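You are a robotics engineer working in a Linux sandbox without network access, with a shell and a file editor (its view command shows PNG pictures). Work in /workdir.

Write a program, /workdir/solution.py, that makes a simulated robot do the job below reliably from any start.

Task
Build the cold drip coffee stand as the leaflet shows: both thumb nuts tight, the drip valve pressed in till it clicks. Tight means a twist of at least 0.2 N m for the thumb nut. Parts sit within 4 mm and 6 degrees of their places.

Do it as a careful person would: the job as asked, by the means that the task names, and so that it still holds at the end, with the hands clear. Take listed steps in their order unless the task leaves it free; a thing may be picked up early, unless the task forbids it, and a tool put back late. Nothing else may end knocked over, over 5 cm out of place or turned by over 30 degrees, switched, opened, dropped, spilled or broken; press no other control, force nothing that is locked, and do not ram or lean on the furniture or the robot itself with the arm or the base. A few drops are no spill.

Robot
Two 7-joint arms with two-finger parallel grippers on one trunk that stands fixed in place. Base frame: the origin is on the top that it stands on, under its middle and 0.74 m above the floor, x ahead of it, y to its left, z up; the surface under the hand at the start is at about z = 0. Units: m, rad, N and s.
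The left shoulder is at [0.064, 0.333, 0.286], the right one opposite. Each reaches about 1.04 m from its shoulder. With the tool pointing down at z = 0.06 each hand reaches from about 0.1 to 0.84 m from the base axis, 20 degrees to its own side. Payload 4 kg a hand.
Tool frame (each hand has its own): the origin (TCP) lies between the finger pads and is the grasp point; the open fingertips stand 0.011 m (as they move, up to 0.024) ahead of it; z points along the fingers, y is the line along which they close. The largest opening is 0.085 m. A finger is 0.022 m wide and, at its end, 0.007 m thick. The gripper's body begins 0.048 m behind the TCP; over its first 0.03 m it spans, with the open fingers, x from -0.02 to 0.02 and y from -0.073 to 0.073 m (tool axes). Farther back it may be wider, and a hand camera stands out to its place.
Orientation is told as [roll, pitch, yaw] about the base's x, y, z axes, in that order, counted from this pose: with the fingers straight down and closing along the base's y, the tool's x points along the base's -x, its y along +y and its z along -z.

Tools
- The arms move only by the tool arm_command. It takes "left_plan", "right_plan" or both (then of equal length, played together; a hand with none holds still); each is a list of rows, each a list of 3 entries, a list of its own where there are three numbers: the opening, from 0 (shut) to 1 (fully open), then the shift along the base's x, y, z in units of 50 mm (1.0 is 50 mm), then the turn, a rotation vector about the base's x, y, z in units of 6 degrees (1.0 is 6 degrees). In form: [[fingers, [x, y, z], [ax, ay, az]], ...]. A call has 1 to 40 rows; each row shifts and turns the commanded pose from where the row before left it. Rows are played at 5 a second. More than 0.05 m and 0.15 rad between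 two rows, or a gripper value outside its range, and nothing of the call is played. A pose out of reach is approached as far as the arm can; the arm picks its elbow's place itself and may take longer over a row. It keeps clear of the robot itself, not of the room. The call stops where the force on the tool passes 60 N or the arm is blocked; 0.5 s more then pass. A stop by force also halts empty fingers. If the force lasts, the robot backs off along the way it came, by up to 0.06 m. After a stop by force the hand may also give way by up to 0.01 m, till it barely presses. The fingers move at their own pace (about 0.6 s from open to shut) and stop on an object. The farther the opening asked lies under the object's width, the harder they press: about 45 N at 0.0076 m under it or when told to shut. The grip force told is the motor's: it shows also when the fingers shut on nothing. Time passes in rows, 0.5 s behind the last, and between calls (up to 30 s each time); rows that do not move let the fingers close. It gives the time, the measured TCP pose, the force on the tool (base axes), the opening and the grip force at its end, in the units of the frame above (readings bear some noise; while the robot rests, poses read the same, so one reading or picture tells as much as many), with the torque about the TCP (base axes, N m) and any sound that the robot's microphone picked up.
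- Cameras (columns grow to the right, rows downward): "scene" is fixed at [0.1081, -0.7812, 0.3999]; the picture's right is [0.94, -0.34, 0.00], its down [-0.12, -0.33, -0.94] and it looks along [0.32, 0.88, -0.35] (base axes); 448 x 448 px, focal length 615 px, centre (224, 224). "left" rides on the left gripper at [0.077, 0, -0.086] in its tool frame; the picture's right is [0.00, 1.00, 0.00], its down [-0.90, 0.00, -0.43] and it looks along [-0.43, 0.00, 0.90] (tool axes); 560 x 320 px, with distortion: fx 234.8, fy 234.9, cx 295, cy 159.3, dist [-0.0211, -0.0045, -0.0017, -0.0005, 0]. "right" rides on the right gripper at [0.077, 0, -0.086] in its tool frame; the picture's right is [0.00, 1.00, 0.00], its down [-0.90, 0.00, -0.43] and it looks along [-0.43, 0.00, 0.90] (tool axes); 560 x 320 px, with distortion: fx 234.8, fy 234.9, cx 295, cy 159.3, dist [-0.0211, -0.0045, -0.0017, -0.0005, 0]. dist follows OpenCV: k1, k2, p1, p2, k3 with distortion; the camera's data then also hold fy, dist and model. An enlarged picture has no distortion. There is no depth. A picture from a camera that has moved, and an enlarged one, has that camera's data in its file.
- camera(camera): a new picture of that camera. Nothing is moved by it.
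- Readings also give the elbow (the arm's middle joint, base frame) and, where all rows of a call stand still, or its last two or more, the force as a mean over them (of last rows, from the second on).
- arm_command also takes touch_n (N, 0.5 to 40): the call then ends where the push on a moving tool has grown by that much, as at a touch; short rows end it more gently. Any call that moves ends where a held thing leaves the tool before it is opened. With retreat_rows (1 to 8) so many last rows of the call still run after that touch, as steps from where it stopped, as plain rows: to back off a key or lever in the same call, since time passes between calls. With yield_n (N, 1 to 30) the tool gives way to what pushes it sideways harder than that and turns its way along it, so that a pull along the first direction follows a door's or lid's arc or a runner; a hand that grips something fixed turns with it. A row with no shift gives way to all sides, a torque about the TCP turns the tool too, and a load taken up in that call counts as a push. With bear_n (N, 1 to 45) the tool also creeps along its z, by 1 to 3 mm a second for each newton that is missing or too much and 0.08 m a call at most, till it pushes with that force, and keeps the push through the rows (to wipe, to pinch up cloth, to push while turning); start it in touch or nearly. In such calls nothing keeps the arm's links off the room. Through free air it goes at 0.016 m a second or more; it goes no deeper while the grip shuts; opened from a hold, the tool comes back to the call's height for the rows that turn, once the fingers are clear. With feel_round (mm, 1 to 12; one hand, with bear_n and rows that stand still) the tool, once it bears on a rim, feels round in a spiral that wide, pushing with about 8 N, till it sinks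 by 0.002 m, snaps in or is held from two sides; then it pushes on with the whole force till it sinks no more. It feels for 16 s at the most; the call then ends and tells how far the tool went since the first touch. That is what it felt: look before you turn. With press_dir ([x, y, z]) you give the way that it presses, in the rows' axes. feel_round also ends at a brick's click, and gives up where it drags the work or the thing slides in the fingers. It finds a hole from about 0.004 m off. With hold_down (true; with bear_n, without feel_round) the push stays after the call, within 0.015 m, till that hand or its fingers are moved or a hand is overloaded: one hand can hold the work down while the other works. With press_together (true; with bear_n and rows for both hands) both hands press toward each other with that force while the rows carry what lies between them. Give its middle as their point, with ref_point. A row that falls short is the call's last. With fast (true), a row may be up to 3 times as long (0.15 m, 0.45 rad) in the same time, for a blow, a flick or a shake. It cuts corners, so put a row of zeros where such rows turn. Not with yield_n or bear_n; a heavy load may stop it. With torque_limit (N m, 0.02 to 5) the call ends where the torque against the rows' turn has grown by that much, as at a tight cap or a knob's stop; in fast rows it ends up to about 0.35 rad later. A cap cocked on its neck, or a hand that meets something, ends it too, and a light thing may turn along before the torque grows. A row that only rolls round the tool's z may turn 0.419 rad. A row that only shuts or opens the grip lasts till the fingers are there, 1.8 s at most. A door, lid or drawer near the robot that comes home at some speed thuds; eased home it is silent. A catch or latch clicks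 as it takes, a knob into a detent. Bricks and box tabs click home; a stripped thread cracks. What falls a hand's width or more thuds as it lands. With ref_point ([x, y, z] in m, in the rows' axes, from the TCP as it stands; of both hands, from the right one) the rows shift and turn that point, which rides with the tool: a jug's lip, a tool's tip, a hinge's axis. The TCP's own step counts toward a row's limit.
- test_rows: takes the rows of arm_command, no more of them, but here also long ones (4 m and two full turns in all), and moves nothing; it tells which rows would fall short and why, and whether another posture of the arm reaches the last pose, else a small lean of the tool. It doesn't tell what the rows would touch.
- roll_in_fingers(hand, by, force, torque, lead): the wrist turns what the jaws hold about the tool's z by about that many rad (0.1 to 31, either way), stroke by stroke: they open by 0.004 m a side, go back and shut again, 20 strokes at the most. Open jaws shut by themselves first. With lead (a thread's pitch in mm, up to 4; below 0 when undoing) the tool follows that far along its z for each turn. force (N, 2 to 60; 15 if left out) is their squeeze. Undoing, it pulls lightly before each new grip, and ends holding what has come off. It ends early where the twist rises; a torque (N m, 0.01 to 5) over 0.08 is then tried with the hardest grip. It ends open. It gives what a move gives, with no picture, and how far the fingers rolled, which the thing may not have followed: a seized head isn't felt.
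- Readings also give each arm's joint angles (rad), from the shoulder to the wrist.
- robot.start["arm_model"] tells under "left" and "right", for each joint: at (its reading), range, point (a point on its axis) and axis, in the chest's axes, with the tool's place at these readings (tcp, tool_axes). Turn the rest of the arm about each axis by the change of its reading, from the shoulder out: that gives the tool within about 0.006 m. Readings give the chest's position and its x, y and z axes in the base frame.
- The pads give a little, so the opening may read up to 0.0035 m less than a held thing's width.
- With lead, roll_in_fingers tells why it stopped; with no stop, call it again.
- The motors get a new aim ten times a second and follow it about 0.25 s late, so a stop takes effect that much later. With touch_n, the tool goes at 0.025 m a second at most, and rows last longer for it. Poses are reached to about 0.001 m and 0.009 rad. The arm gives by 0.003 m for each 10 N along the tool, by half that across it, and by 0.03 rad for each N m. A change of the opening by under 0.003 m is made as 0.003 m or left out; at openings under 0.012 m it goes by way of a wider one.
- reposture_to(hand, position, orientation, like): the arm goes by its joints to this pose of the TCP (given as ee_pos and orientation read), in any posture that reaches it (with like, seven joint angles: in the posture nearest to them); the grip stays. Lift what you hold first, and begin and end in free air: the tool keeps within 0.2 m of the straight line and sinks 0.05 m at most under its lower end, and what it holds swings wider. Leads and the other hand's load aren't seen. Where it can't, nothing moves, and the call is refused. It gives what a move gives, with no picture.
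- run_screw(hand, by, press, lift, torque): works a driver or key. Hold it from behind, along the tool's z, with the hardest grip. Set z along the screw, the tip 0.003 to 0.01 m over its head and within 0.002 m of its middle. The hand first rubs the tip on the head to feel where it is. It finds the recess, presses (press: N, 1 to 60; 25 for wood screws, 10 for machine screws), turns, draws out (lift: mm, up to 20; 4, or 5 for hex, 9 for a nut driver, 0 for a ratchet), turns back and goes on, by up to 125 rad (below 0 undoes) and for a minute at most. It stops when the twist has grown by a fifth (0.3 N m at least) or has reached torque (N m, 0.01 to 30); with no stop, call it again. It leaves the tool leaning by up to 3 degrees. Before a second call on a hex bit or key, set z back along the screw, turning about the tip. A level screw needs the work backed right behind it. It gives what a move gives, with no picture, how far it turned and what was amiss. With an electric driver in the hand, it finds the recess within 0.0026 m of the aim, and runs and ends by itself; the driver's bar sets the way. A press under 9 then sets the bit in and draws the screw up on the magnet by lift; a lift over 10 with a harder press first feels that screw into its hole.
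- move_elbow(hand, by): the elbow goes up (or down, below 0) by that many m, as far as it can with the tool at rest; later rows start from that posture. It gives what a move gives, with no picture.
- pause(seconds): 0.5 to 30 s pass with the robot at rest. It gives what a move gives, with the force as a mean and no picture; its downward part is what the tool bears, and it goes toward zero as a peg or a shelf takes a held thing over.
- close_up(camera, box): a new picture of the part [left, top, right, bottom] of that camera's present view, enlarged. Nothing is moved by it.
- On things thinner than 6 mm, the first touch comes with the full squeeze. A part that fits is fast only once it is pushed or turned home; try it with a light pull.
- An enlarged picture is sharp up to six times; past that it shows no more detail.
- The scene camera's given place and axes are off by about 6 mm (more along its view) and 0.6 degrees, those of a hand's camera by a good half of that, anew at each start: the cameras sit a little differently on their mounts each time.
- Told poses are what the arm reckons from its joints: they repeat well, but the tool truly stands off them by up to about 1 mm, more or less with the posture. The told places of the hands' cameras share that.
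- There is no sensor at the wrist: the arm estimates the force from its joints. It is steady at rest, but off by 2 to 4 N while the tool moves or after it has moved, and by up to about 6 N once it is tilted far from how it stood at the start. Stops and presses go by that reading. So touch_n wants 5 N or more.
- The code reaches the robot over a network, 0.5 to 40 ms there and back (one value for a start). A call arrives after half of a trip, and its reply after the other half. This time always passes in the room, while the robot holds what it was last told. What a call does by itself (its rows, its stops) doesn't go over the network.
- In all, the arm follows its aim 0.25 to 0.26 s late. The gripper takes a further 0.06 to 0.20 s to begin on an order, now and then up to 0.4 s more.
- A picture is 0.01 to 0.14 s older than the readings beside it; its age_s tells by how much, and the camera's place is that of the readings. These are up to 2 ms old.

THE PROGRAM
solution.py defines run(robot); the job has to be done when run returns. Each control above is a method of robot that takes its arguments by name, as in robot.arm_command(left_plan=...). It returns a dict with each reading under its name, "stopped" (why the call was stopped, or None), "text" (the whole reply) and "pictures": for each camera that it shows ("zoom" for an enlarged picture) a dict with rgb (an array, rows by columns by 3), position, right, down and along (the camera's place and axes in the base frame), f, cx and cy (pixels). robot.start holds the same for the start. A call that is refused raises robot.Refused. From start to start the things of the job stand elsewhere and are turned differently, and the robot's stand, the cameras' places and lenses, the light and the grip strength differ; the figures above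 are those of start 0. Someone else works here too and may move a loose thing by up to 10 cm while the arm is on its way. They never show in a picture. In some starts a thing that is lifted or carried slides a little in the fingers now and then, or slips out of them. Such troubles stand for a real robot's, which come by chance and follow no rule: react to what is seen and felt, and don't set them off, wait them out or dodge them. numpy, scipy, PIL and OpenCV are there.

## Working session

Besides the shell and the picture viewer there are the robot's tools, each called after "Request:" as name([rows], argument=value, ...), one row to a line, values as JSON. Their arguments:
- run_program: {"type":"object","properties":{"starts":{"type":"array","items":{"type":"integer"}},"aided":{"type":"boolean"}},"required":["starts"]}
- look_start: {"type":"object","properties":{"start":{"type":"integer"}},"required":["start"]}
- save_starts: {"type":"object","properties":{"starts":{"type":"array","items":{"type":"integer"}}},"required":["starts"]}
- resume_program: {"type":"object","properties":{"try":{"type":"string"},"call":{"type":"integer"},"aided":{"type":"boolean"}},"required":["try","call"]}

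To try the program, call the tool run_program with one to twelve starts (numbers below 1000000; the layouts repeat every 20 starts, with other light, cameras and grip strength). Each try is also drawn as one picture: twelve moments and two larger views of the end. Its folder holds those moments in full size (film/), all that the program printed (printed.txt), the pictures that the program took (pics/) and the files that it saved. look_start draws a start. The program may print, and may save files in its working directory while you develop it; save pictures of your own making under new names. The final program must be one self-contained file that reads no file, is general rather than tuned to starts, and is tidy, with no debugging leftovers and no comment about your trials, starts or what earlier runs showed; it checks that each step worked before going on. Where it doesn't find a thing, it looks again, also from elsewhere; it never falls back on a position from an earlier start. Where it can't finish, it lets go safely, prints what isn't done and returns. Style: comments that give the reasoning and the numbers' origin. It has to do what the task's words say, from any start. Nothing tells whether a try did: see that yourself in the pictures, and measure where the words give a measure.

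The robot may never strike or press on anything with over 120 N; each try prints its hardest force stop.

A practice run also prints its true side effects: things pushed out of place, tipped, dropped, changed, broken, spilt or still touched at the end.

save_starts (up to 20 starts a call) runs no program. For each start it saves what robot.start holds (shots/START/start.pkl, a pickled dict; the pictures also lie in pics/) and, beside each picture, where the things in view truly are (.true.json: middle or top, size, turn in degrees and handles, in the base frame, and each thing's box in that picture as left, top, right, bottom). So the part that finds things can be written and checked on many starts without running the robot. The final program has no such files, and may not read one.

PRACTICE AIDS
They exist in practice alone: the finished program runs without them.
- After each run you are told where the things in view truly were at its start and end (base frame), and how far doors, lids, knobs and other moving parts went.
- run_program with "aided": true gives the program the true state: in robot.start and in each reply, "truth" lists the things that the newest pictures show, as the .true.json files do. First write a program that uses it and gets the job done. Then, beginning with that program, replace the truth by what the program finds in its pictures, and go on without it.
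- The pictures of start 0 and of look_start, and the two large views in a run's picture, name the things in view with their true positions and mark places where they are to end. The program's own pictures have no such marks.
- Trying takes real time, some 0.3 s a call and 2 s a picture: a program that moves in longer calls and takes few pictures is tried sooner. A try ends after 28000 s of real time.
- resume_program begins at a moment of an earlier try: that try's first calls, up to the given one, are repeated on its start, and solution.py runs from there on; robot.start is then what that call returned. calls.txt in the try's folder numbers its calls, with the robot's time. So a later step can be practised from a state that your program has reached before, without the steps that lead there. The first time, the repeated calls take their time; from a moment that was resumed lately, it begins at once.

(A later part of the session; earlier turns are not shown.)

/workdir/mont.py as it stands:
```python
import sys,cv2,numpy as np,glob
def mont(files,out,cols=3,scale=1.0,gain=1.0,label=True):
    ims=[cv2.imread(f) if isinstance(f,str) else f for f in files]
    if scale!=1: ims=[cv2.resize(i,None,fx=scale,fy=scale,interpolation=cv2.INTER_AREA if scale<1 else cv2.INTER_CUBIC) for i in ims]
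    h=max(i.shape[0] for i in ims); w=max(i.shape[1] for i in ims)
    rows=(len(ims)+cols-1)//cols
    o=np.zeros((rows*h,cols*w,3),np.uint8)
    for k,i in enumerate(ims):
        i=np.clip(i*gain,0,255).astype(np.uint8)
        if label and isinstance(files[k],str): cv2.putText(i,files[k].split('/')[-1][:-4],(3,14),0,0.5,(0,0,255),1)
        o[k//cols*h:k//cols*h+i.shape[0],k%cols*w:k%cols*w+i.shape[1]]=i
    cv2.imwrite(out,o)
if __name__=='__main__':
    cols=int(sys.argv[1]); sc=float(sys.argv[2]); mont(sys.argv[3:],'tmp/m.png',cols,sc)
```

```bash
cd /workdir && cat src/f_task.py; cat src/dev.py; cat build.sh final.sh tmp/ed.py
```

```text
# ----------------------------------------------------------------------------
# The table: what stands where, and getting about over it
# ----------------------------------------------------------------------------

KIT = (SHELF, SHELF, LONG, LONG, SHORT, SHORT, TANK, CUP, NUT, NUT, VALVE, CUP_LID, TANK_LID, FILTER, JUG)
SURE = 0.27         # a thing that is there scores well above this, and a look-alike well below


def viewpoint(arm, target, distance, heading, tilt):
    """The tool's pose that shows the target in the middle of what the fingers leave free."""
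    T = tool_pose((0, 0, 0), heading, tilt)
    ray = tool_pose((0, 0, 0), heading, tilt + 10 * DEG)[:3, 2]
    return shifted(T, target - distance * ray - apply(T, arm.camera.mount[:3, 3]))


class Bench:
    def __init__(self, robot):
        self.robot = robot
        self.arms = [Arm(robot, name) for name in HANDS]
        self.arms[0].other, self.arms[1].other = self.arms[::-1]
        self.base, self.leaflet, self.block, self.table = None, None, None, TABLE
        self.loose, self.fitted, self.holders = [], [], []
        self.blanks = []        # places that were looked at closely, and in vain
        self.place_wall(NEAREST_EDGE)
        # The height that things of unknown place may have: at first, that of the rods.
        self.deck = (ROD_TOP + 12) * MM

    def place_wall(self, edge):
        self.edge = edge
        self.room = [SIDE_WALL, POST_GUARD, *POST] + [s.moved(standing(edge, 0)) for s in FAR_WALL]
        for arm in self.arms:
            arm.room = self.room

    def stand(self):
        return [self.base] + self.fitted

    def top(self):
        return max(s.high[2] for s in solids_of(self.stand()))

    def things(self):
        return [t for t in (self.base, self.leaflet, self.block) if t] + self.fitted + self.loose

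    def screens(self, *without):
        return solids_of(t for t in self.things() if t not in without)

    def solids(self, *without):
        return self.screens(*without) + self.holders

    def travel(self, arm, goal, opening=None):
        """Takes the tool, and what it holds, to the goal through free air."""
        if opening is not None and opening < arm.width - 3 * MM:
            arm.grip(opening)
        outline = Outline(arm.width if opening is None else opening,
                          arm.load and apply(inverse(arm.pose), arm.load.skin()))
        for _ in range(4):
            arm.aim = arm.pose
            routes = (arm.route(arm.aim, end, outline, self.solids(arm.load), self.deck, spare)
                      for spare in (0.02, 0.008, 0.0) for end in (goal, arm.home)
                      if end is goal or arm.off(end, 0.02, 0.2))
            legs = next(filter(None, routes), None)
            if legs is None:
                break
            reply = arm.follow(legs, opening)
            if reply["stopped"]:
                raise Trouble(f"the {arm.name} arm was stopped on its way: {reply['stopped']}")
            arm.straighten()
            if not arm.off(goal, 4 * MM, 0.03):
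                return
        raise NoWay(f"the {arm.name} arm finds no way")

    def park(self, arm):
        if arm.off(arm.home, 0.02, 0.2):
            self.travel(arm, arm.home)

    def views_from(self, arm, poses, points=None, margin=15 * MM):
        """Pictures from those of the poses at which the open hand has room."""
        self.park(arm.other)
        outline, views = Outline(FULL_OPEN), []
        for T in poses:
            if (arm.slack(T) > 0.05 and arm.gap(T, outline, self.solids()) > 0.02
                    and arm.route(arm.home, T, outline, self.solids(), self.deck)):
                with contextlib.suppress(NoWay):
                    self.travel(arm, T, FULL_OPEN)
                    views.append(arm.camera.look(points, margin))
        return views

    def look_round(self, thing, *others, margin=15 * MM):
        """Two close pictures of the thing and those others, from directions that show most of the thing."""
        middle, screens = thing.middle(), self.screens(thing)
        points, views = np.vstack([t.skin() for t in (thing, *others)]), []
        for arm in sorted((a for a in self.arms if not a.load), key=lambda a: np.linalg.norm(a.pose[:3, 3] - middle)):
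            poses = [viewpoint(arm, middle, 0.33, heading * DEG, tilt * DEG)
                     for heading in range(0, 360, 30) for tilt in (30, 15, -5)]
            shown = [(len(arm.camera.foresee(T).contour([thing], screens)[0]), T) for T in poses if arm.slack(T) > 0.1]
            for _, T in sorted(shown, key=lambda option: -option[0]):
                ray = unit(apply(T, arm.camera.mount[:3, 3]) - middle)
                if len(views) < 2 and all(ray @ unit(v.pose[:3, 3] - middle) < np.cos(35 * DEG) for v in views):
                    views += self.views_from(arm, [T], points, margin)
            if len(views) == 2:
                break
        return views

    def sweeps(self):
        """For each free hand four views of its half of the table, from other places each time."""
        height = max(0.38, self.top() + 0.06) if self.base else 0.38
        for dx, dy, turn in ((0, 0, 90), (0.07, -0.06, 130), (-0.04, 0.08, 50)):
            seen = {}
            for arm in self.arms:
                poses = [tool_pose((min(x + dx, self.edge - 0.28), arm.side * (y + dy) + 0.02, height),
                                   -arm.side * turn * DEG, -8 * DEG)
                         for x, y in ((0.24, 0.50), (0.46, 0.46), (0.46, 0.18), (0.24, 0.12))]
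                seen[arm] = [] if arm.load else self.views_from(arm, poses)
            yield seen

    def find_wall(self):
        """Looks ahead, on both sides of the leaflet, for where the table meets the wall."""
        views = []
        for arm in self.arms:
            views += self.views_from(arm, [tool_pose((0.45, arm.side * 0.5 + 0.02, 0.36), 0, 30 * DEG)])
        if views:
            self.place_wall(max(NEAREST_EDGE, far_edge(views)))
        note("edge", self.edge, views)

    def calibrate(self, arm):
        """Looks at the base from above on four sides and aslant from two; failing that, from between these."""
        middle, views = self.base.pose[:3, 3] + UP * 0.13, []
        sights = [(k * 90, -12, 0.33) for k in range(4)] + [(90, 28, 0.40), (270, 28, 0.40)]
        for heading in yaw_of(self.base.pose) + np.array([0, 45 * DEG]):
            poses = [viewpoint(arm, middle, distance, heading + turn * DEG, tilt * DEG)
                     for turn, tilt, distance in sights]
            views += self.views_from(arm, sorted(poses, key=lambda T: arm.chain.angles(T)[6]), self.base.skin())
            if arm.camera.calibrate(views, self.base, []):
                return
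        raise Trouble(f"the {arm.name} camera does not make out the base")

    def sightings(self, views, kind, rests, known, riders=()):
        """Where one more thing of this kind may be, the likeliest first. A rest is a posture and its ground."""
        fixed = [arm.foot() for arm in self.arms] + self.room
        found = [pair for rest in rests for pair in detect(views, kind, *rest, known, fixed, riders)]
        return sorted(found, key=lambda pair: -pair[0])

    def seek(self, views, kind, known, riders=()):
        """One more thing of this kind that stands as it was laid out, if the views leave no doubt."""
        found = self.sightings(views, kind, [(frame(UP * kind.rest), self.table)], known, riders)
        note("detect", kind.name, [(round(s, 2), (t.middle() / MM).round().tolist()) for s, t in found[:2]])
        return next((thing for sure, thing in found if sure > SURE), None)

    def find_holders(self, views):
        """The rows of sleeves and of shelves tell how their holders stand. The block's turn has to be seen."""
        def under(*kinds):
            places = np.array([t.pose[:2, 3] for t in self.loose if t.kind in kinds])
            x, y = np.linalg.svd(places - places.mean(0))[2][0]
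            return standing(*places.mean(0), 0, np.arctan2(y, x))

        blocks = [Thing(BLOCK, under(VALVE) @ standing(0, 0, 0, yaw * DEG)) for yaw in range(0, 90, 10)]
        found, block = max(((fit(views, [t], self.screens(), on_table(2 * MM, 5 * DEG), t.middle(), 1), t)
                            for t in blocks), key=lambda pair: pair[0].support)
        self.block = Thing(BLOCK, found.moved @ block.pose)
        self.holders = [s.moved(under(LONG, SHORT)) for s in PEG_BOARD] + [s.moved(under(SHELF)) for s in RACK]
        note("block", found.support, yaw_of(found.moved @ block.pose) / DEG)

    def survey(self):
        """Finds the wall and the base, calibrates the cameras on the base, and finds all else."""
        self.base = None
        for arm in sorted(self.arms, key=lambda arm: -abs(arm.pose[1, 3])):
            arm.camera.error = np.eye(4)
            arm.straighten()
            self.park(arm)
        self.find_wall()
        seen, missing = {arm: [] for arm in self.arms}, BASE
        for sweep in self.sweeps():
            for arm in self.arms:
                seen[arm] += sweep[arm]
            views = sum(seen.values(), [])
            if not self.base:
                self.table = table_top(views)
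                self.base = self.seek(views, BASE, [])
                if not self.base:
                    continue
                for arm in self.arms[::-1]:
                    self.calibrate(arm)
                    for view in seen[arm]:
                        view.pose = view.pose @ arm.camera.error
            found = []
            for missing in (LEAFLET, *KIT):
                found.append(self.seek(views, missing, [self.base] + found))
                if not found[-1]:
                    break
            else:
                self.leaflet, *self.loose = found
                self.find_holders(views)
                self.deck = DECK
                return
        raise Trouble(f"the {missing.name} is nowhere to be seen")

    def move_stand(self, moved):
        for thing in self.stand():
            thing.pose = moved @ thing.pose

    def follow_stand(self, views):
        """Finds the stand, even if it has been moved; tells whether it is seen."""
        stand = self.stand()
        found = track(views, stand, self.screens(*stand), self.base.ways(1.5 * MM), self.base.ways(10 * MM),
                      self.base.middle())
        note("follow", found.support, found.points, (found.moved @ self.base.pose - self.base.pose)[:2, 3] / MM)
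        if found.bears_out(self.base):
            self.move_stand(found.moved)
            return True
        riders = [Thing(t.kind, inverse(self.base.pose) @ t.pose) for t in self.fitted]
        base = self.seek(views, BASE, [self.leaflet], riders=riders)
        if base:
            self.move_stand(base.pose @ inverse(self.base.pose))
        return bool(base)

    def still_there(self, views, thing):
        found = refine(views, [thing], self.screens(thing), thing.ways(1.5 * MM), thing.middle())
        note("there", thing.kind.name, found.support, found.points)
        if found.bears_out(thing):
            thing.pose = found.moved @ thing.pose
        return found.bears_out(thing)

    def recover(self, views, thing, known):
        """Seeks a thing in any posture and on any flat top, and looks closely at the three likeliest places."""
        def times(hint, places):
            return sum(np.linalg.norm(hint.middle() - place) < 0.04 for place in places)

        kind, before, tried = thing.kind, thing.pose, []
        grounds = [self.table] + [s for s in self.solids(self.leaflet, *self.loose) if s.half[:2].min() > 0.02]
        rests = [(frame(UP * kind.rest), self.table)] * bool(kind.rest)
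        rests += itertools.product(kind.postures, grounds)
        for sure, hint in sorted(self.sightings(views, kind, rests, known),
                                 key=lambda pair: -pair[0] / (1 + times(pair[1], self.blanks))):
            near = hint.middle()
            if sure > SURE / 3 and len(tried) < 3 and not times(hint, tried):
                tried.append(near)
                thing.pose = hint.pose
                close = self.look_round(thing, margin=30 * MM) or views
                pose = examine(close, kind, rests, near, solids_of(known))
                note("hint", kind.name, sure, near / MM, lean_of(hint.pose) / DEG, pose is not None and lean_of(pose) / DEG)
                note("recover", kind.name, Fit(np.eye(4)) if pose is None else refine(close, [Thing(kind, pose)], solids_of(known), thing.ways(0.1 * MM), near), close, [Thing(kind, hint.pose if pose is None else pose)], solids_of(known))
                if pose is not None:
                    thing.pose = pose
                    return True
        thing.pose = before
        self.blanks += tried
        return False

    def review(self, suspect=None):
        """Looks the table over for things that have fallen or been moved; with a hand full, only for the stand.

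        The suspect is sought anew in any case. A thing that shows nowhere else may just be hidden where it was.
        """
        views, missing = [], [self.base]
        for sweep in self.sweeps():
            views += sum(sweep.values(), [])
            if not self.follow_stand(views):
                self.deck = self.top() + 12 * MM
                continue
            self.deck = DECK
            if any(arm.load for arm in self.arms):
                return
            missing = [t for t in self.loose if t is suspect or not self.still_there(views, t)]
            for thing in list(missing):
                if self.recover(views, thing, [t for t in self.things() if t not in missing]):
                    missing.remove(thing)
            if not missing:
                return
        for thing in missing:
            if thing is self.base or thing.pose is NOWHERE:
                raise Trouble(f"the {thing.kind.name} is nowhere to be seen")

# ---- development only
import pickle, time, traceback, sys, os, glob
np.set_printoptions(precision=2, suppress=True, linewidth=200)
PROBE=None; LOG=[]; TL=[]; TRUTH={}; _n=[0]; CALLS=[0]
KINDS={k.name:k for k in (BASE,LEAFLET,BLOCK,*KIT)}
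def _draw(view,things,screens,name):
    k=2
    im=cv2.resize(np.clip(view.rgb[...,::-1],0,255).astype(np.uint8),None,fx=k,fy=k,interpolation=cv2.INTER_CUBIC)
    m=Match(view,things,screens,0.6*MM)
    for p,c in zip(view.project(m.points),m.clear):
        cv2.circle(im,tuple(np.round(((p+0.5)*k-0.5)*16).astype(int)),20,(0,int(255*min(1,c*1.5)),int(255*(1-c))),-1,cv2.LINE_AA,4)
    cv2.imwrite(name,im,[cv2.IMWRITE_JPEG_QUALITY,88])
def _ps(ss): return [(s.pose,s.half,s.radius,s.bore) for s in ss]
def _pack(v): return dict(rgb=v.rgb.astype(np.uint8),f=v.f,cx=v.centre[0],cy=v.centre[1],pose=v.pose,robot=_ps(v.robot))
_f=[]
def say(*a):
    if not _f: _f.append(open('notes.txt','w'))
    print(*a,file=_f[0],flush=True)
def both(*a): say(*a); print(*a)
def note(tag,*a):
    if tag in ('locate','inspect','recover'):
        name,f,views,things,screens=a[:5]; views=views if isinstance(views,list) else [views]
        P=things[0].pose if len(a)<7 or a[6] is None else frame(a[6]); Q=f.moved@P; d=(Q[:3,3]-P[:3,3])/MM; w=turn_between(P,Q)/DEG
        tool=None; arm=a[5] if len(a)>5 else None
        if arm:
            tool=arm.pose; h=np.arctan2(tool[1,1],tool[0,1])-np.pi/2; R=rot_z(h); d=d@R; w=w@R
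        say(f'  #{_n[0]+1} {"held" if arm and arm.load is things[0] else tag} {name}{"+"*(len(things)>1)}: sup {f.support:.2f} n {f.points} shift {d} turn {w}',f'views {len(views)}'*(tag!='locate'))
        for view in views[:2]:
            _n[0]+=1
            _draw(view,[Thing(t.kind,f.moved@t.pose) for t in things],screens,f'v{_n[0]:03d}.jpg')
            LOG.append(dict(n=_n[0],tag=tag,view=_pack(view),things=[(t.kind.name,t.pose.copy()) for t in things],screens=_ps(screens),moved=f.moved,tool=tool,truth=dict(TRUTH)))
    elif tag=='edge':
        both('edge %.3f'%a[0]); pickle.dump([_pack(v) for v in a[1]],open('edge.pkl','wb'))
    elif tag=='shot':
        _n[0]+=1; view,arm,b=a; th=b.stand()+[arm.load]*bool(arm.load)
        _draw(view,th,[],f'v{_n[0]:03d}.jpg')
        LOG.append(dict(n=_n[0],tag=tag,view=_pack(view),things=[(t.kind.name,t.pose.copy()) for t in th],tool=arm.pose,truth=dict(TRUTH)))
    elif tag=='short' and 'changed by as much' in str(a[1]): pass
    elif tag=='STATE':
        b,k=a; T=lambda t:(t.kind.name,t.pose)
        pickle.dump(dict(base=T(b.base),leaflet=T(b.leaflet),loose=[T(t) for t in b.loose],fitted=[T(t) for t in b.fitted],holders=_ps(b.holders),table=_ps([b.table]),edge=b.edge,block=b.block.pose,
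            arms=[(x.aim,x.opening,x.camera.error,x.camera.mount,x.camera.picture) for x in b.arms],calls=CALLS[0]),open(f'state{k}.pkl','wb'))
        say(f'== state {k} at call {CALLS[0]}')
    else: (both if tag[:4].isupper() and tag!='STEP' else say)((f'[{CALLS[0]}] ' if tag in ('STEP','trouble') else '  ')+tag,*[f'{x:.2f}' if isinstance(x,(float,np.floating)) else x for x in a])
class Counting:
    def __init__(s,r): s.r=r; s.Refused=r.Refused; s.start=r.start
    def __getattr__(s,n):
        def f(**k):
            CALLS[0]+=1; x=getattr(s.r,n)(**k)
            for key in x:
                if 'sound' in key or 'heard' in key or 'microphone' in key: say('   SOUND',key,x[key])
            if x.get('truth'): TRUTH['last']=x['truth']; TL.append((CALLS[0],x.get('clock'),x['truth']))
            for ln in x['text'].split('\n'):
                if not ln.startswith(('left_','right_','chest ','clock','stops so far','hardest press','left joints','right joints','picture','truth')) and n!='close_up' and 'changed by as much' not in ln and ln.strip(): say('   TEXT',n,ln[:300]) if not ln.startswith(('fingers rolled','strokes')) else 0
            return x
        return f
def run(robot):
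    robot=Counting(robot); first=0
    cfg=eval(open('/workdir/tmp/resume.txt').read() or 'None')
    if robot.start['clock']>0:
        folder,first=cfg
        st=pickle.load(open(f'/workdir/runs/{folder}/state{first}.pkl','rb')); CALLS[0]=st['calls']
        robot.start=dict(robot.start); robot.start['pictures']={h:a[4] for h,a in zip(HANDS,st['arms'])}
    b=Builder(robot)
    try:
        if robot.start['clock']>0:
            T=lambda t:Thing(KINDS[t[0]],t[1])
            b.base,b.leaflet,b.loose,b.fitted=T(st['base']),T(st['leaflet']),[T(t) for t in st['loose']],[T(t) for t in st['fitted']]
            b.holders=[Solid(*s) for s in st['holders']]; b.table=Solid(*st['table'][0]); b.place_wall(st['edge']); b.deck=DECK
            if 'block' in st: b.block=Thing(BLOCK,st['block'])
            else:
                keep=b.loose; b.loose=[T(t) for t in pickle.load(open(f'/workdir/runs/{folder}/state0.pkl','rb'))['loose']]; b.find_holders([]); b.loose=keep
            for x,a in zip(b.arms,st['arms']): x.aim,x.opening,x.camera.error,x.camera.mount=a[:4]
        else:
            b.persist(b.survey)
            say('cal',[(a.camera.error[:3,3]/MM,turn_between(np.eye(4),a.camera.error)/MM) for a in b.arms],b.base.pose[:2,3]/MM,yaw_of(b.base.pose)/DEG)
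        if PROBE: PROBE(b,robot)
        for k in range(first,len(STEPS)) if not PROBE else []:
            note('STATE',b,k)
            b.do(STEPS[k]); print(k,end=' ')
    except Exception as e:
        say(traceback.format_exc()); print('ENDED',repr(e))
    try: b.leave()
    except Exception as e: say(traceback.format_exc()); print('LEAVE',repr(e))
    pickle.dump(LOG,open('log.pkl','wb')); pickle.dump(TL,open('truths.pkl','wb'))
#!/bin/bash
cd /workdir; cat src/[a-h]_*.py "$@" > solution.py; python3 -m py_compile solution.py
#!/bin/bash
cd /workdir; cat src/0_head.txt src/[a-h]_*.py src/z_run.py | grep -v '^ *note(' > solution.py; python3 -m py_compile solution.py; grep -n 'note\b' solution.py; wc solution.py
def sub(p,*pairs):
    p='/workdir/src/'+p+'.py'; s=open(p).read()
    for a,b in zip(pairs[::2],pairs[1::2]):
        assert s.count(a)==1,(p,s.count(a),a)
        s=s.replace(a,b)
    open(p,'w').write(s)
def between(p,a,b,new):
    p='/workdir/src/'+p+'.py'; s=open(p).read(); i=s.index(a); j=s.index(b,i) if b else len(s)
    open(p,'w').write(s[:i]+new+s[j:])
```

```bash
cd /workdir && sed -n 150,456p src/c_vision.py
```

```text
        at = uv[:, None] + (reach * steps)[..., None] * normals[:, None]
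        slope = self.contrast(*(sample(s, at) for s in self.slopes), normals[:, None])
        slope /= sample(self.light, uv)[:, None]
        before, here, after = slope[:, :-2], slope[:, 1:-1], slope[:, 2:]
        worth = np.where((here >= before) & (here > after), here, 0) * np.exp(-0.5 * steps[1:-1] ** 2)
        pick = np.arange(len(uv)), worth.argmax(1)
        bend = np.minimum(before[pick] - 2 * here[pick] + after[pick], -1e-9)
        exact = np.clip((before[pick] - after[pick]) / (2 * bend), -0.5, 0.5)
        offset = (steps[1:-1][pick[1]] + exact * (steps[1] - steps[0]))[:, None] * reach
        return uv + offset * normals, clearness(worth[pick])


def clearness(slope):
    """Grain makes slopes of up to 0.008 a pixel; a tenth of contrast makes 0.04."""
    slope = np.maximum(slope - 0.006, 0)
    return slope / (slope + 0.02)


class Match:
    """Edges of things, paired with the edges that a view shows near them when they are `moved`."""

    def __init__(self, view, things, screens, within, moved=np.eye(4)):
        self.view = view
        points, self.normals, edge = view.contour([Thing(t.kind, moved @ t.pose) for t in things], screens)
        self.points = apply(inverse(moved), points)
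        self.found, self.clear = np.zeros((0, 2)), np.zeros(0)
        if len(points):
            self.found, self.clear = view.edges_near(points, self.normals, within)
        # An edge is good to 0.4 pixel, and a shape to 0.2 mm. Along one edge these errors
        # are much alike, so that it counts as six points at the most.
        self.weight = self.clear / np.hypot(0.4, 0.2 * MM * view.scale(points))
        self.share = np.minimum(1, 6 / np.bincount(edge)[edge])

    def residuals(self, moved, camera=None):
        uv = self.view.project(apply(moved, self.points), camera)
        return ((uv - self.found) * self.normals).sum(1) * self.weight


def search(views, things, screens, twists, pivot, count):
    """The best few points of a grid of -1 to 1 times each twist."""
    contours = [(view, *view.contour(things, screens)) for view in views]
    contours = [(view, points[::len(points) // 150 + 1], normals[::len(points) // 150 + 1])
                for view, points, normals, _ in contours if len(points)]
    if not contours:
        return []
    points = np.vstack([c[1] for c in contours])
    travel = np.array([np.linalg.norm(apply(motion(t, pivot), points) - points, axis=1).mean()
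                       for t in twists])
    step = max(1.0 * MM, (np.prod(2 * travel) / 3000) ** (1 / len(twists)))
    axes = [np.linspace(-1, 1, 2 * n + 1) if n else [0] for n in np.round(travel / step).astype(int)]
    grid = np.array(list(itertools.product(*axes)), float)
    motions = grid @ twists
    turns = Rotation.from_rotvec(motions[:, 3:]).as_matrix()
    score = 0
    for view, points, normals in contours:
        moved = (points - pivot) @ turns.transpose(0, 2, 1) + pivot + motions[:, None, :3]
        score = score + view.edge_scores(moved, normals, 0.5 * step * view.scale(points).mean())
    score = score.reshape([len(a) for a in axes])
    peaks = np.flatnonzero(score == ndimage.maximum_filter(score, 3))
    return grid[peaks[np.argsort(-score.flat[peaks])][:count]]


def least_support(kind):
    """What a thing that is there gains in any light. Glass, and a brass stem over the table, have fainter edges."""
    return {JUG: 0.3, VALVE: 0.37}.get(kind, 0.45)


class Fit:
    """A motion of things, how clearly the pictures bear it out (0 to 1), and on how many points."""

    def __init__(self, moved=np.eye(4), support=0.0, points=0):
        self.moved, self.support, self.points = moved, support, points

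    def bears_out(self, thing):
        return self.support > least_support(thing.kind)


def refine(views, things, screens, twists, pivot, p=None):
    """The motion near p times the twists that fits best; the twists are what may be expected."""
    twists = np.array(twists, float)
    p = np.zeros(len(twists)) if p is None else p
    for within in (1.5, 1.0, 0.6, None):
        moved = motion(p @ twists, pivot)
        matches = [Match(view, things, screens, (within or 0.5) * MM, moved) for view in views]
        clear, share = np.concatenate([m.clear for m in matches]), np.concatenate([m.share for m in matches])
        if len(clear) < 10:
            return Fit()
        if within:
            p = solve(lambda q: np.concatenate([m.residuals(motion(q @ twists, pivot)) for m in matches]),
                      share, np.ones(len(twists)), 3, p)
    # A thing that has slid along its length still fits on its long edges, but not on most edges.
    return Fit(moved, min(clear.mean(), np.average(clear, weights=share)), len(clear))


def fit(views, things, screens, twists, pivot, count=4):
    """The motion, within the twists, that lays the things' edges best on those of the pictures."""
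    twists = np.array(twists, float)
    fits = [refine(views, things, screens, twists, pivot, p)
            for p in search(views, things, screens, twists, pivot, count)]
    return max(fits, key=lambda f: f.support * np.sqrt(f.points), default=Fit())


def track(views, things, screens, usual, utmost, pivot):
    """As fit, for things that are off by the usual, unless the pictures speak for more.

    By chance, or on a shadow's edge, a wrong pose may gain up to 0.06 of support.
    """
    near = refine(views, things, screens, usual, pivot)
    far = fit(views, things, screens, utmost, pivot)
    return far if far.support > near.support + 0.08 and far.points > 0.7 * near.points else near


def on_table(shift, turn=0.0):
    """The ways in which a standing thing can be off."""
    twists = np.diag([shift, shift, 0, 0, 0, turn])
    return twists[twists.any(1)]


def camera_frame(picture):
    axes = np.column_stack([picture[key] for key in ("right", "down", "along")])
    return frame(picture["position"], Rotation.from_matrix(axes).as_matrix())


class Camera:
    """A hand's camera, with its mount as told and the error of that as calibrated."""

    WIDE = [95, 0, 495, 226]        # the part of the picture that the open fingers leave free

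    def __init__(self, arm, picture):
        self.arm, self.picture = arm, picture
        self.mount = inverse(arm.pose) @ camera_frame(picture)
        self.error = np.eye(4)

    def foresee(self, T):
        """The view as it would be from this pose of the tool, for telling what would be hidden."""
        return View(self.picture, T @ self.mount @ self.error, self.arm.hand_screens(T))

    def box_round(self, points, margin):
        """The box, in the camera's own pixels, that holds these points with a margin in m."""
        p = apply(inverse(self.arm.pose @ self.mount @ self.error), points)
        depth = np.maximum(p[:, 2:], 0.03)
        f, size = self.picture["f"], np.array(self.picture["rgb"].shape[1::-1])
        uv = p[:, :2] / depth * f + [self.picture["cx"], self.picture["cy"]]
        low = np.clip((uv - margin * f / depth).min(0), 0, size)
        high = np.clip((uv + margin * f / depth).max(0), 0, size)
        span = size * np.clip(((high - low) / size).max(), 1 / 6, 1)    # sharp up to six times
        low = np.clip((low + high - span) / 2, 0, size - span)
        return np.round(np.r_[low, low + span]).astype(int).tolist()

    def look(self, points=None, margin=8 * MM):
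        """A new picture, enlarged to these points if there are any."""
        arm = self.arm
        part = self.WIDE if points is None else self.box_round(points, margin)
        picture = arm.robot.close_up(camera=arm.name, box=part)["pictures"]["zoom"]
        # The camera's axes are told more finely than the tool's orientation.
        tool = frame(arm.pose[:3, 3], camera_frame(picture)[:3, :3] @ self.mount[:3, :3].T)
        return View(picture, tool @ self.mount @ self.error, arm.screens())

    def calibrate(self, views, base, screens):
        """Finds the mount's error from views of the base all round, and the base with it."""
        middle, matches = base.pose[:3, 3], []
        for view in views:
            slack = np.vstack([on_table(12 * MM, 3 * DEG), [0, 0, 8 * MM, 0, 0, 0]])
            found = fit([view], [base], screens, slack, middle)
            if found.support > 0.5:
                matches.append(Match(view, [base], screens, 0.8 * MM, found.moved))
        if len(matches) < 3:
            return False

        def unpack(p):
            return motion(p[:6], np.zeros(3)), motion(np.array([p[6], p[7], 0, 0, 0, p[8]]), middle)

        def residuals(p):
            error, moved = unpack(p)
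            return np.concatenate([m.residuals(shifted(moved, own), m.view.pose @ error)
                                   for m, own in zip(matches, p[9:].reshape(-1, 3))])

        # The mount is off by about 3.5 mm and 0.35 degrees; each pose has a little error of its own.
        spread = np.r_[[3.5 * MM] * 3, [0.35 * DEG] * 3, 10 * MM, 10 * MM, 3 * DEG,
                       [0.15 * MM] * 3 * len(matches)]
        error, moved = unpack(solve(residuals, np.concatenate([m.share for m in matches]), spread, 8))
        self.error, base.pose = self.error @ error, moved @ base.pose
        return True


# ----------------------------------------------------------------------------
# Seeking things all over the table
# ----------------------------------------------------------------------------

CELL = 2.5 * MM
GROUND = np.mgrid[TABLE.low[0]:TABLE.high[0]:CELL, TABLE.low[1]:TABLE.high[1]:CELL].transpose(1, 2, 0)


def colour_maps(views, colour, heights, explained=()):
    """Over the table, at each height: summed likeness to the colour, and the summed weights."""
    maps = np.zeros((len(heights), *GROUND.shape[:2], 2), np.float32)
    for view in views:
        weight = view.colours[1] * view.free_of(explained, 2 * MM)
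        layers = np.dstack([view.likeness(colour) * weight, weight])
        for total, z in zip(maps, heights):
            uv = view.project(with_height(GROUND, z)).astype(np.float32)
            total += cv2.remap(layers, uv, None, cv2.INTER_LINEAR)
    return maps


def table_top(views):
    """The table's extent: outward from what the robot and the kit need, while rows of cells still have its colour."""
    like, weight = colour_maps(views, BEIGE, [0.0])[0].transpose(2, 0, 1)
    seen, bounds = weight > 0.5, []
    for axis, places, (low, high) in ((1, GROUND[:, 0, 0], (0, 0.68)), (0, GROUND[0, :, 1], (-0.45, 0.5))):
        ends = (seen & (like > 0.5 * weight)).sum(axis) < 0.25 * (seen.sum(axis) + 20)
        bounds += [places[ends & (places < low)].max(initial=places[0]),
                   places[ends & (places > high)].min(initial=places[-1])]
    return box(*np.array(bounds) / MM, -30, 0)


def far_edge(views):
    """Where the table ends at the wall: straight ahead of the cameras, the steepest fall in brightness."""
    xs, falls = np.arange(0.64, 0.88, CELL), []
    for view in views:
        strip = np.stack(np.meshgrid(xs, view.pose[1, 3] + np.linspace(-0.1, 0.1, 21)), axis=-1)
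        bright = np.log(sample(view.smooth, view.project(with_height(strip, 0.0))).mean(2) + 8)
        falls.append(bright[:, :-4] - bright[:, 4:])
    return xs[2 + np.median(np.vstack(falls), axis=0).argmax()]


def spots(views, kind, posture, ground, taken, explained, count):
    """Poses on the ground at which the colours are most like the kind's cross-sections, and unlike them around."""
    n = int((kind.reach + 0.02) / CELL)
    patch = np.mgrid[-n:n + 1, -n:n + 1].transpose(1, 2, 0) * CELL
    solids = [s.filled().moved(posture) for s in kind.solids]
    slices = np.outer(kind.lying if is_lying(posture) else kind.slices, UP)
    heights = np.unique(np.round(apply(posture, slices)[:, 2], 4))
    maps = colour_maps(views, kind.colour, heights, explained)
    if ground.high[2] < 1 * MM:     # what shows beyond the table's rim may have any colour
        maps[:, (np.abs(GROUND - ground.pose[:2, 3]) > ground.half[:2] - 15 * MM).any(2)] = 0
    yaws = (np.arange(-135, -44, 4) if kind is LEAFLET else np.arange(0, 180, 6) if not kind.round
            else np.arange(0, 360, 8) if is_lying(posture) else np.zeros(1)) * DEG
    scores = []
    for yaw in yaws:
        score = 0
        for z, layers in zip(heights, maps):
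            points = with_height(patch, z) @ rot_z(yaw)
            depth = np.min([s.distance(points) for s in solids if s.low[2] < z < s.high[2]], axis=0)
            if kind is LEAFLET:     # seen from above, its upper half covers what is behind and beside it
                depth[points[..., 1] > 0.1] = 0
            for mask, sign in ((depth < -0.5 * MM, 1), ((depth > 3 * MM) & (depth < 14 * MM), -1)):
                mean = cv2.filter2D(layers, -1, (mask / max(mask.sum(), 1)).astype(np.float32))
                score = score + sign * mean[..., 0] / (mean[..., 1] + 0.2)
        scores.append(score / len(maps))
    best, score = np.argmax(scores, axis=0), np.max(scores, axis=0)
    score[ground.filled().distance(with_height(GROUND, ground.high[2])) > 5 * MM] = 0
    for solid in taken:
        score[solid.filled().distance(with_height(GROUND, max(heights[0], ground.high[2] + 5 * MM))) < 3 * MM] = 0
    peaks = np.argwhere((score == ndimage.maximum_filter(score, 9)) & (score > max(0.1, 0.3 * score.max())))
    peaks = sorted(map(tuple, peaks), key=lambda k: -score[k])[:count]
    return [(standing(*GROUND[k], 0, yaws[best[k]]), score[k]) for k in peaks]


def detect(views, kind, posture, ground, known, fixed, riders=()):
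    """Where one more thing of this kind may rest on the ground: pairs of how sure (0 to 1) and the thing.

    `riders` are things that it carries, posed in its frame.
    """
    screens, posture = solids_of(known), shifted(posture, UP * ground.high[2])
    alike = (WHITE, STEEL) if kind.colour in (WHITE, STEEL) else (kind.colour,)
    explained = solids_of(t for t in known if t.kind.colour in alike)
    # Colours hardly tell one end of a lying thing, or of the base, from the other.
    ends = (0, np.pi) if riders or is_lying(posture) else (0,)
    # Walls, and daylight in a shadow, can be as white as the leaflet. Its print has many edges to mislead a fit.
    count, shifts = (12, (0.03, 0.02)) if kind is LEAFLET else (6, (0.012,))
    likely, sightings = spots(views, kind, posture, ground, screens + fixed, explained, count), []
    for (spot, colour), end in itertools.product(likely, ends):
        thing = Thing(kind, spot @ standing(0, 0, 0, end) @ posture)
        for shift in shifts:
            things = [thing] + [Thing(t.kind, thing.pose @ t.pose) for t in riders]
            found = fit(views, things, screens, thing.ways(shift), thing.middle(), 2)
            thing.pose = found.moved @ thing.pose
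        # One whole view of a small part has some 80 points on its edges. Those of glass are fainter.
        sure = found.support * (1.3 if kind.clear else 1) * np.sqrt(colour * min(1.0, found.points / 150))
        sightings.append((sure, thing))
    return sightings


def examine(views, kind, rests, near, screens):
    """The pose near this point, in any of the rests or leaning on something, that close views bear out; or None."""
    options = []
    for (posture, ground), rise in itertools.product(rests, (0, 0.2 * kind.reach)):
        floor = ground.high[2]
        if ground.filled().distance(np.r_[near[:2], floor]) > 15 * MM:
            continue
        for yaw in range(0, 360, 24) if is_lying(posture) else (0,) if kind.round else range(0, 180, 15):
            thing = Thing(kind, standing(*near[:2], floor + rise, yaw * DEG) @ posture)
            for share in (1.0, 0.3):
                # Heights are seen to about 2 mm, so even a thing that rests flat may seem that much off.
                ways = np.vstack([thing.ways(15 * MM, rise) * share] + [np.eye(6)[2] * 1.5 * MM] * (not rise))
                found = fit(views, [thing], screens, ways, thing.middle(), 1)
                thing.pose = found.moved @ thing.pose
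            over = thing.skin()[:, 2] - floor - apply(posture, kind.skin)[:, 2]     # how much higher than at rest
            flat = np.abs(over).max() < 4 * MM
            thing.pose = shifted(thing.pose, -UP * over.mean() * flat)
            inside = -min(s.distance(thing.skin()).min() for s in [TABLE, *screens])
            # More freedom always fits a little better. The best of many wrong poses stays under the least support.
            support, least = found.support - 0.04 * bool(rise), 1.1 * least_support(kind)
            if flat != bool(rise) and inside < 6 * MM and found.points > 50 and support > least:
                options.append((support * found.points ** 0.25, thing.pose))
    return max(options, key=lambda option: option[0], default=(0, None))[1]
```

```bash
cd /workdir && sed -n 715,780p runs/040_start171/calls.txt | cut -c1-100 | paste - - - ; ls runs/040_start171/pics/*.png | awk -F/ '{split($NF,a,"_"); if (a[1]>=715 && a[1]<=870) printf "%s ", $NF}'
```

```text
715 1753.1 s arm_command	716 1755.2 s arm_command	717 1755.2 s close_up
718 1758.7 s arm_command	719 1759.6 s arm_command	720 1761.1 s arm_command
721 1762.0 s arm_command	722 1765.0 s arm_command	723 1766.5 s reposture_to
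724 1766.5 s close_up	725 1775.3 s arm_command	726 1777.2 s arm_command
727 1777.2 s close_up	728 1783.5 s arm_command	729 1784.9 s move_elbow
730 1787.9 s reposture_to	731 1790.5 s arm_command	732 1790.6 s close_up
733 1793.2 s arm_command	734 1793.2 s close_up	735 1796.1 s arm_command
736 1796.9 s move_elbow	737 1798.6 s reposture_to	738 1798.7 s close_up
739 1801.4 s arm_command	740 1801.4 s close_up	741 1805.9 s arm_command
742 1806.7 s move_elbow	743 1808.6 s reposture_to	744 1811.1 s arm_command
745 1811.1 s close_up	746 1813.7 s arm_command	747 1813.8 s close_up
748 1816.6 s arm_command	749 1817.4 s move_elbow	750 1819.3 s reposture_to
751 1819.3 s close_up	752 1822.0 s arm_command	753 1822.0 s close_up
754 1853.5 s arm_command	755 1854.3 s move_elbow	756 1856.2 s reposture_to
757 1865.2 s arm_command	758 1865.9 s arm_command	759 1868.4 s reposture_to
760 1868.5 s close_up	761 1877.3 s arm_command	762 1878.8 s arm_command
763 1879.8 s move_elbow	764 1881.8 s reposture_to	765 1881.8 s close_up
766 1897.8 s arm_command	767 1900.4 s reposture_to	768 1900.4 s close_up
769 1904.5 s arm_command	770 1906.2 s reposture_to	771 1906.3 s close_up
772 1932.8 s arm_command	773 1934.9 s reposture_to	774 1934.9 s close_up
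775 1941.7 s arm_command	776 1941.7 s close_up	777 1971.2 s arm_command
778 1972.5 s arm_command	779 1976.0 s reposture_to	780 1976.0 s close_up
720_zoom.png 730_zoom.png 735_zoom.png 738_zoom.png 742_zoom.png 743_zoom.png 746_zoom.png 751_zoom.png 761_zoom.png 764_zoom.png 768_zoom.png 772_zoom.png 775_zoom.png 782_zoom.png 786_zoom.png 791_zoom.png 793_zoom.png 797_zoom.png 799_zoom.png 804_zoom.png 806_zoom.png 810_zoom.png 812_zoom.png 819_zoom.png 825_zoom.png 828_zoom.png 831_zoom.png 834_zoom.png 836_zoom.png 840_zoom.png 843_zoom.png 846_zoom.png 849_zoom.png 854_zoom.png 856_zoom.png 860_zoom.png 862_zoom.png 869_zoom.png 
```

```bash
cd /workdir && sed -n 680,716p runs/040_start171/calls.txt | cut -c1-100 | paste - - - ; python3 mont.py 4 0.7 $(ls runs/040_start171/pics/*.png | awk -F/ '{split($NF,a,"_"); if (a[1]>=700 && a[1]<=812) print $0}' | head -28)
```

```text
680 1689.1 s close_up	681 1693.1 s arm_command	682 1694.3 s move_elbow
683 1695.8 s reposture_to	684 1695.8 s close_up	685 1695.9 s close_up
686 1697.1 s arm_command	687 1698.3 s arm_command	688 1698.3 s close_up
689 1700.3 s arm_command	690 1701.5 s arm_command	691 1702.6 s arm_command
692 1704.3 s arm_command	693 1704.3 s close_up	694 1705.8 s arm_command
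695 1706.9 s arm_command	696 1708.0 s arm_command	697 1712.4 s arm_command
698 1714.0 s arm_command	699 1714.7 s arm_command	700 1715.8 s arm_command
701 1717.2 s arm_command	702 1720.3 s arm_command	703 1720.3 s close_up
704 1729.1 s arm_command	705 1730.8 s arm_command	706 1730.9 s close_up
707 1733.1 s arm_command	708 1741.8 s arm_command	709 1742.7 s arm_command
710 1742.7 s close_up	711 1743.9 s arm_command	712 1745.0 s arm_command
713 1751.2 s arm_command	714 1751.2 s close_up	715 1753.1 s arm_command
716 1755.2 s arm_command		
```

View /workdir/tmp/m.png

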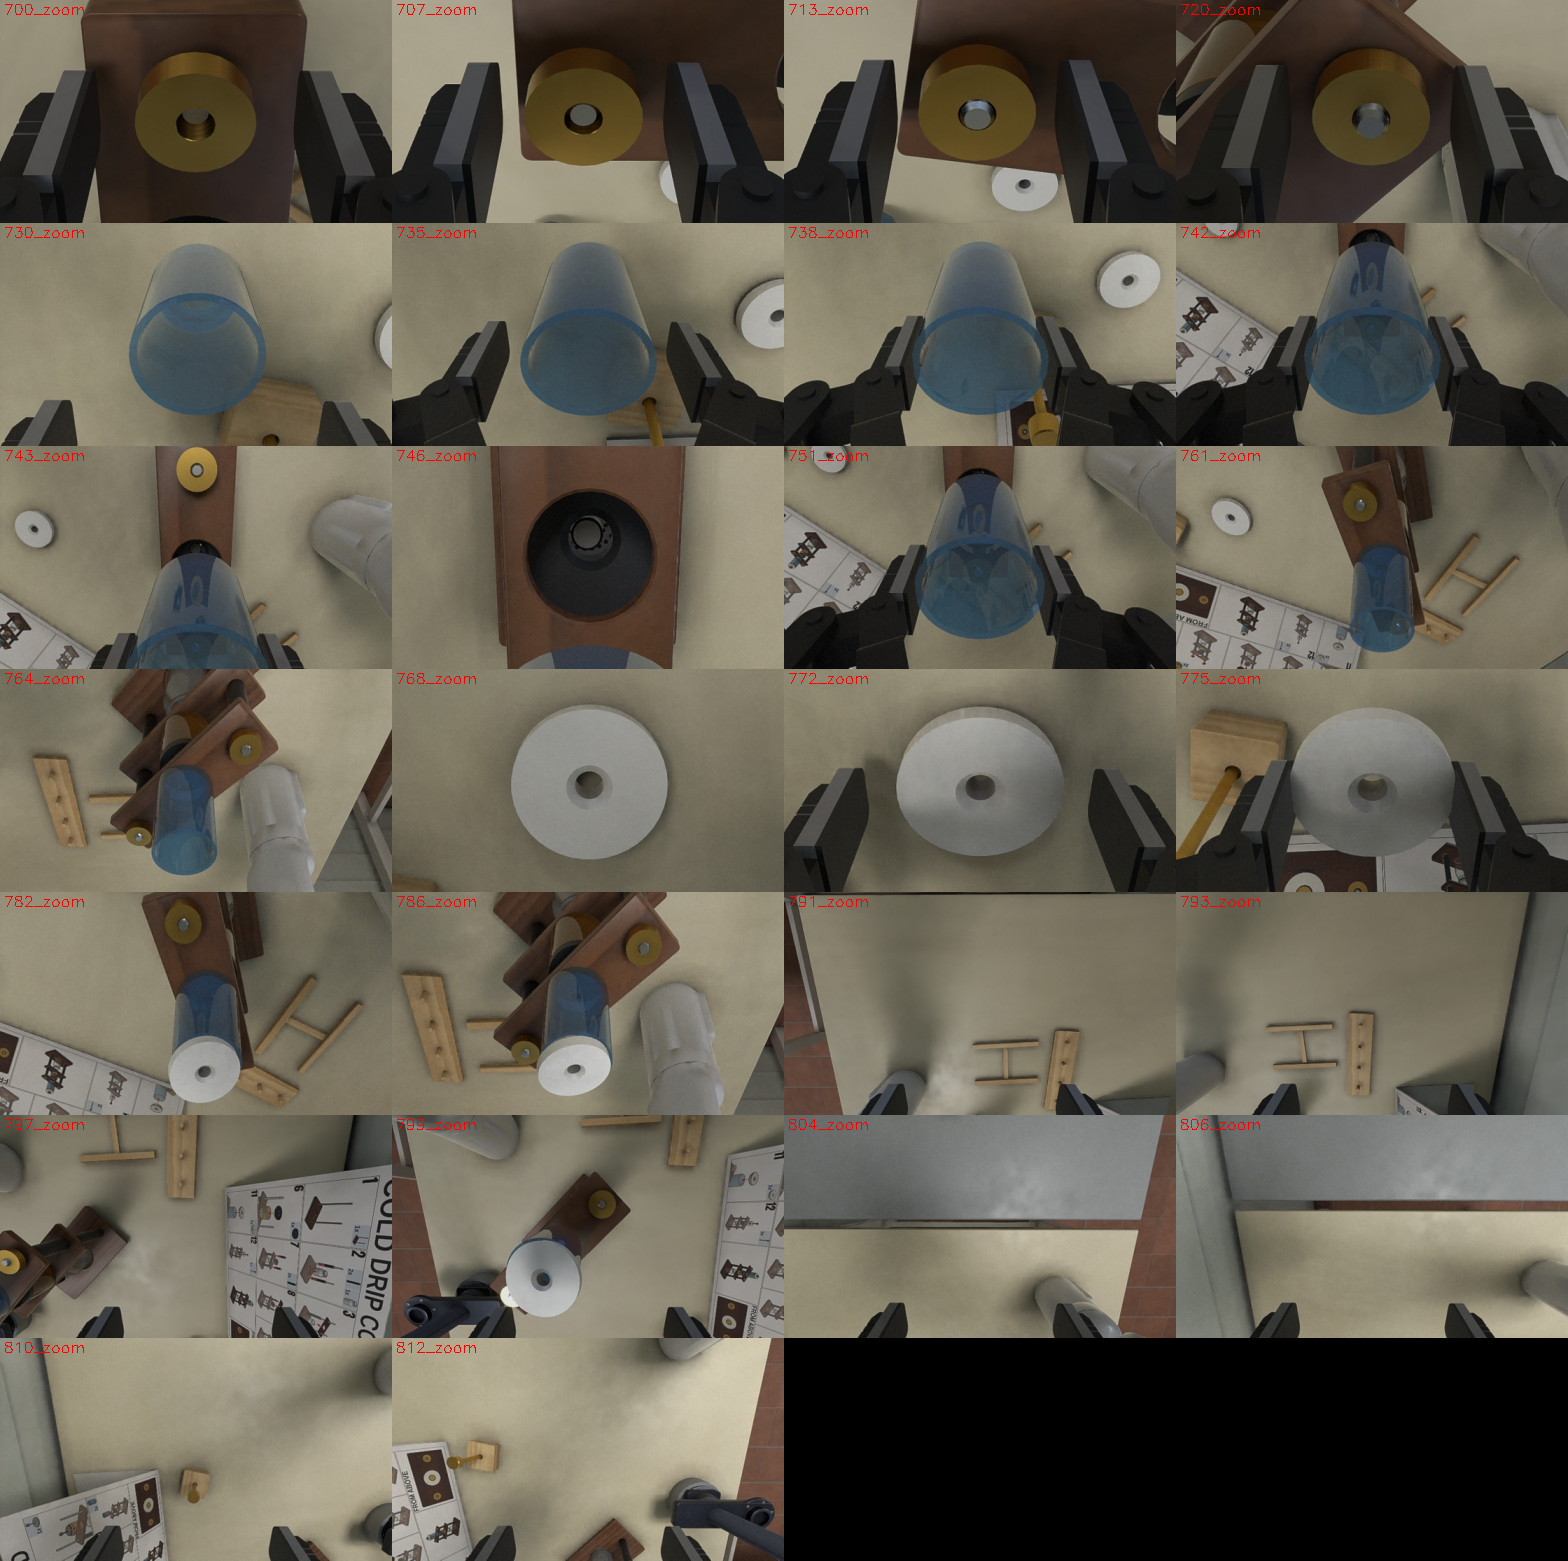

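```bash
cd /workdir && python3 mont.py 6 0.46 $(ls runs/040_start171/pics/*.png | awk -F/ '{split($NF,a,"_"); if (a[1]>=815 && a[1]<=1010) print $0}' | head -60); cp tmp/m.png tmp/m1.png; python3 mont.py 2 1.4 runs/040_start171/pics/782_zoom.png runs/040_start171/pics/786_zoom.png; cat runs/040_start171/pics/782_zoom.json; ls runs/040_start171
```

```text
{"position": [0.0218, 0.0468, 0.5851], "right": [-0.4976, 0.8674, 0.0005], "down": [0.4939, 0.2829, 0.8221], "along": [0.713, 0.4094, -0.5692], "f": 597.8, "cx": 295.2, "cy": 410.4, "age_s": 0.037}calls.txt
film
film.png
pics
printed.txt
solution.py
```

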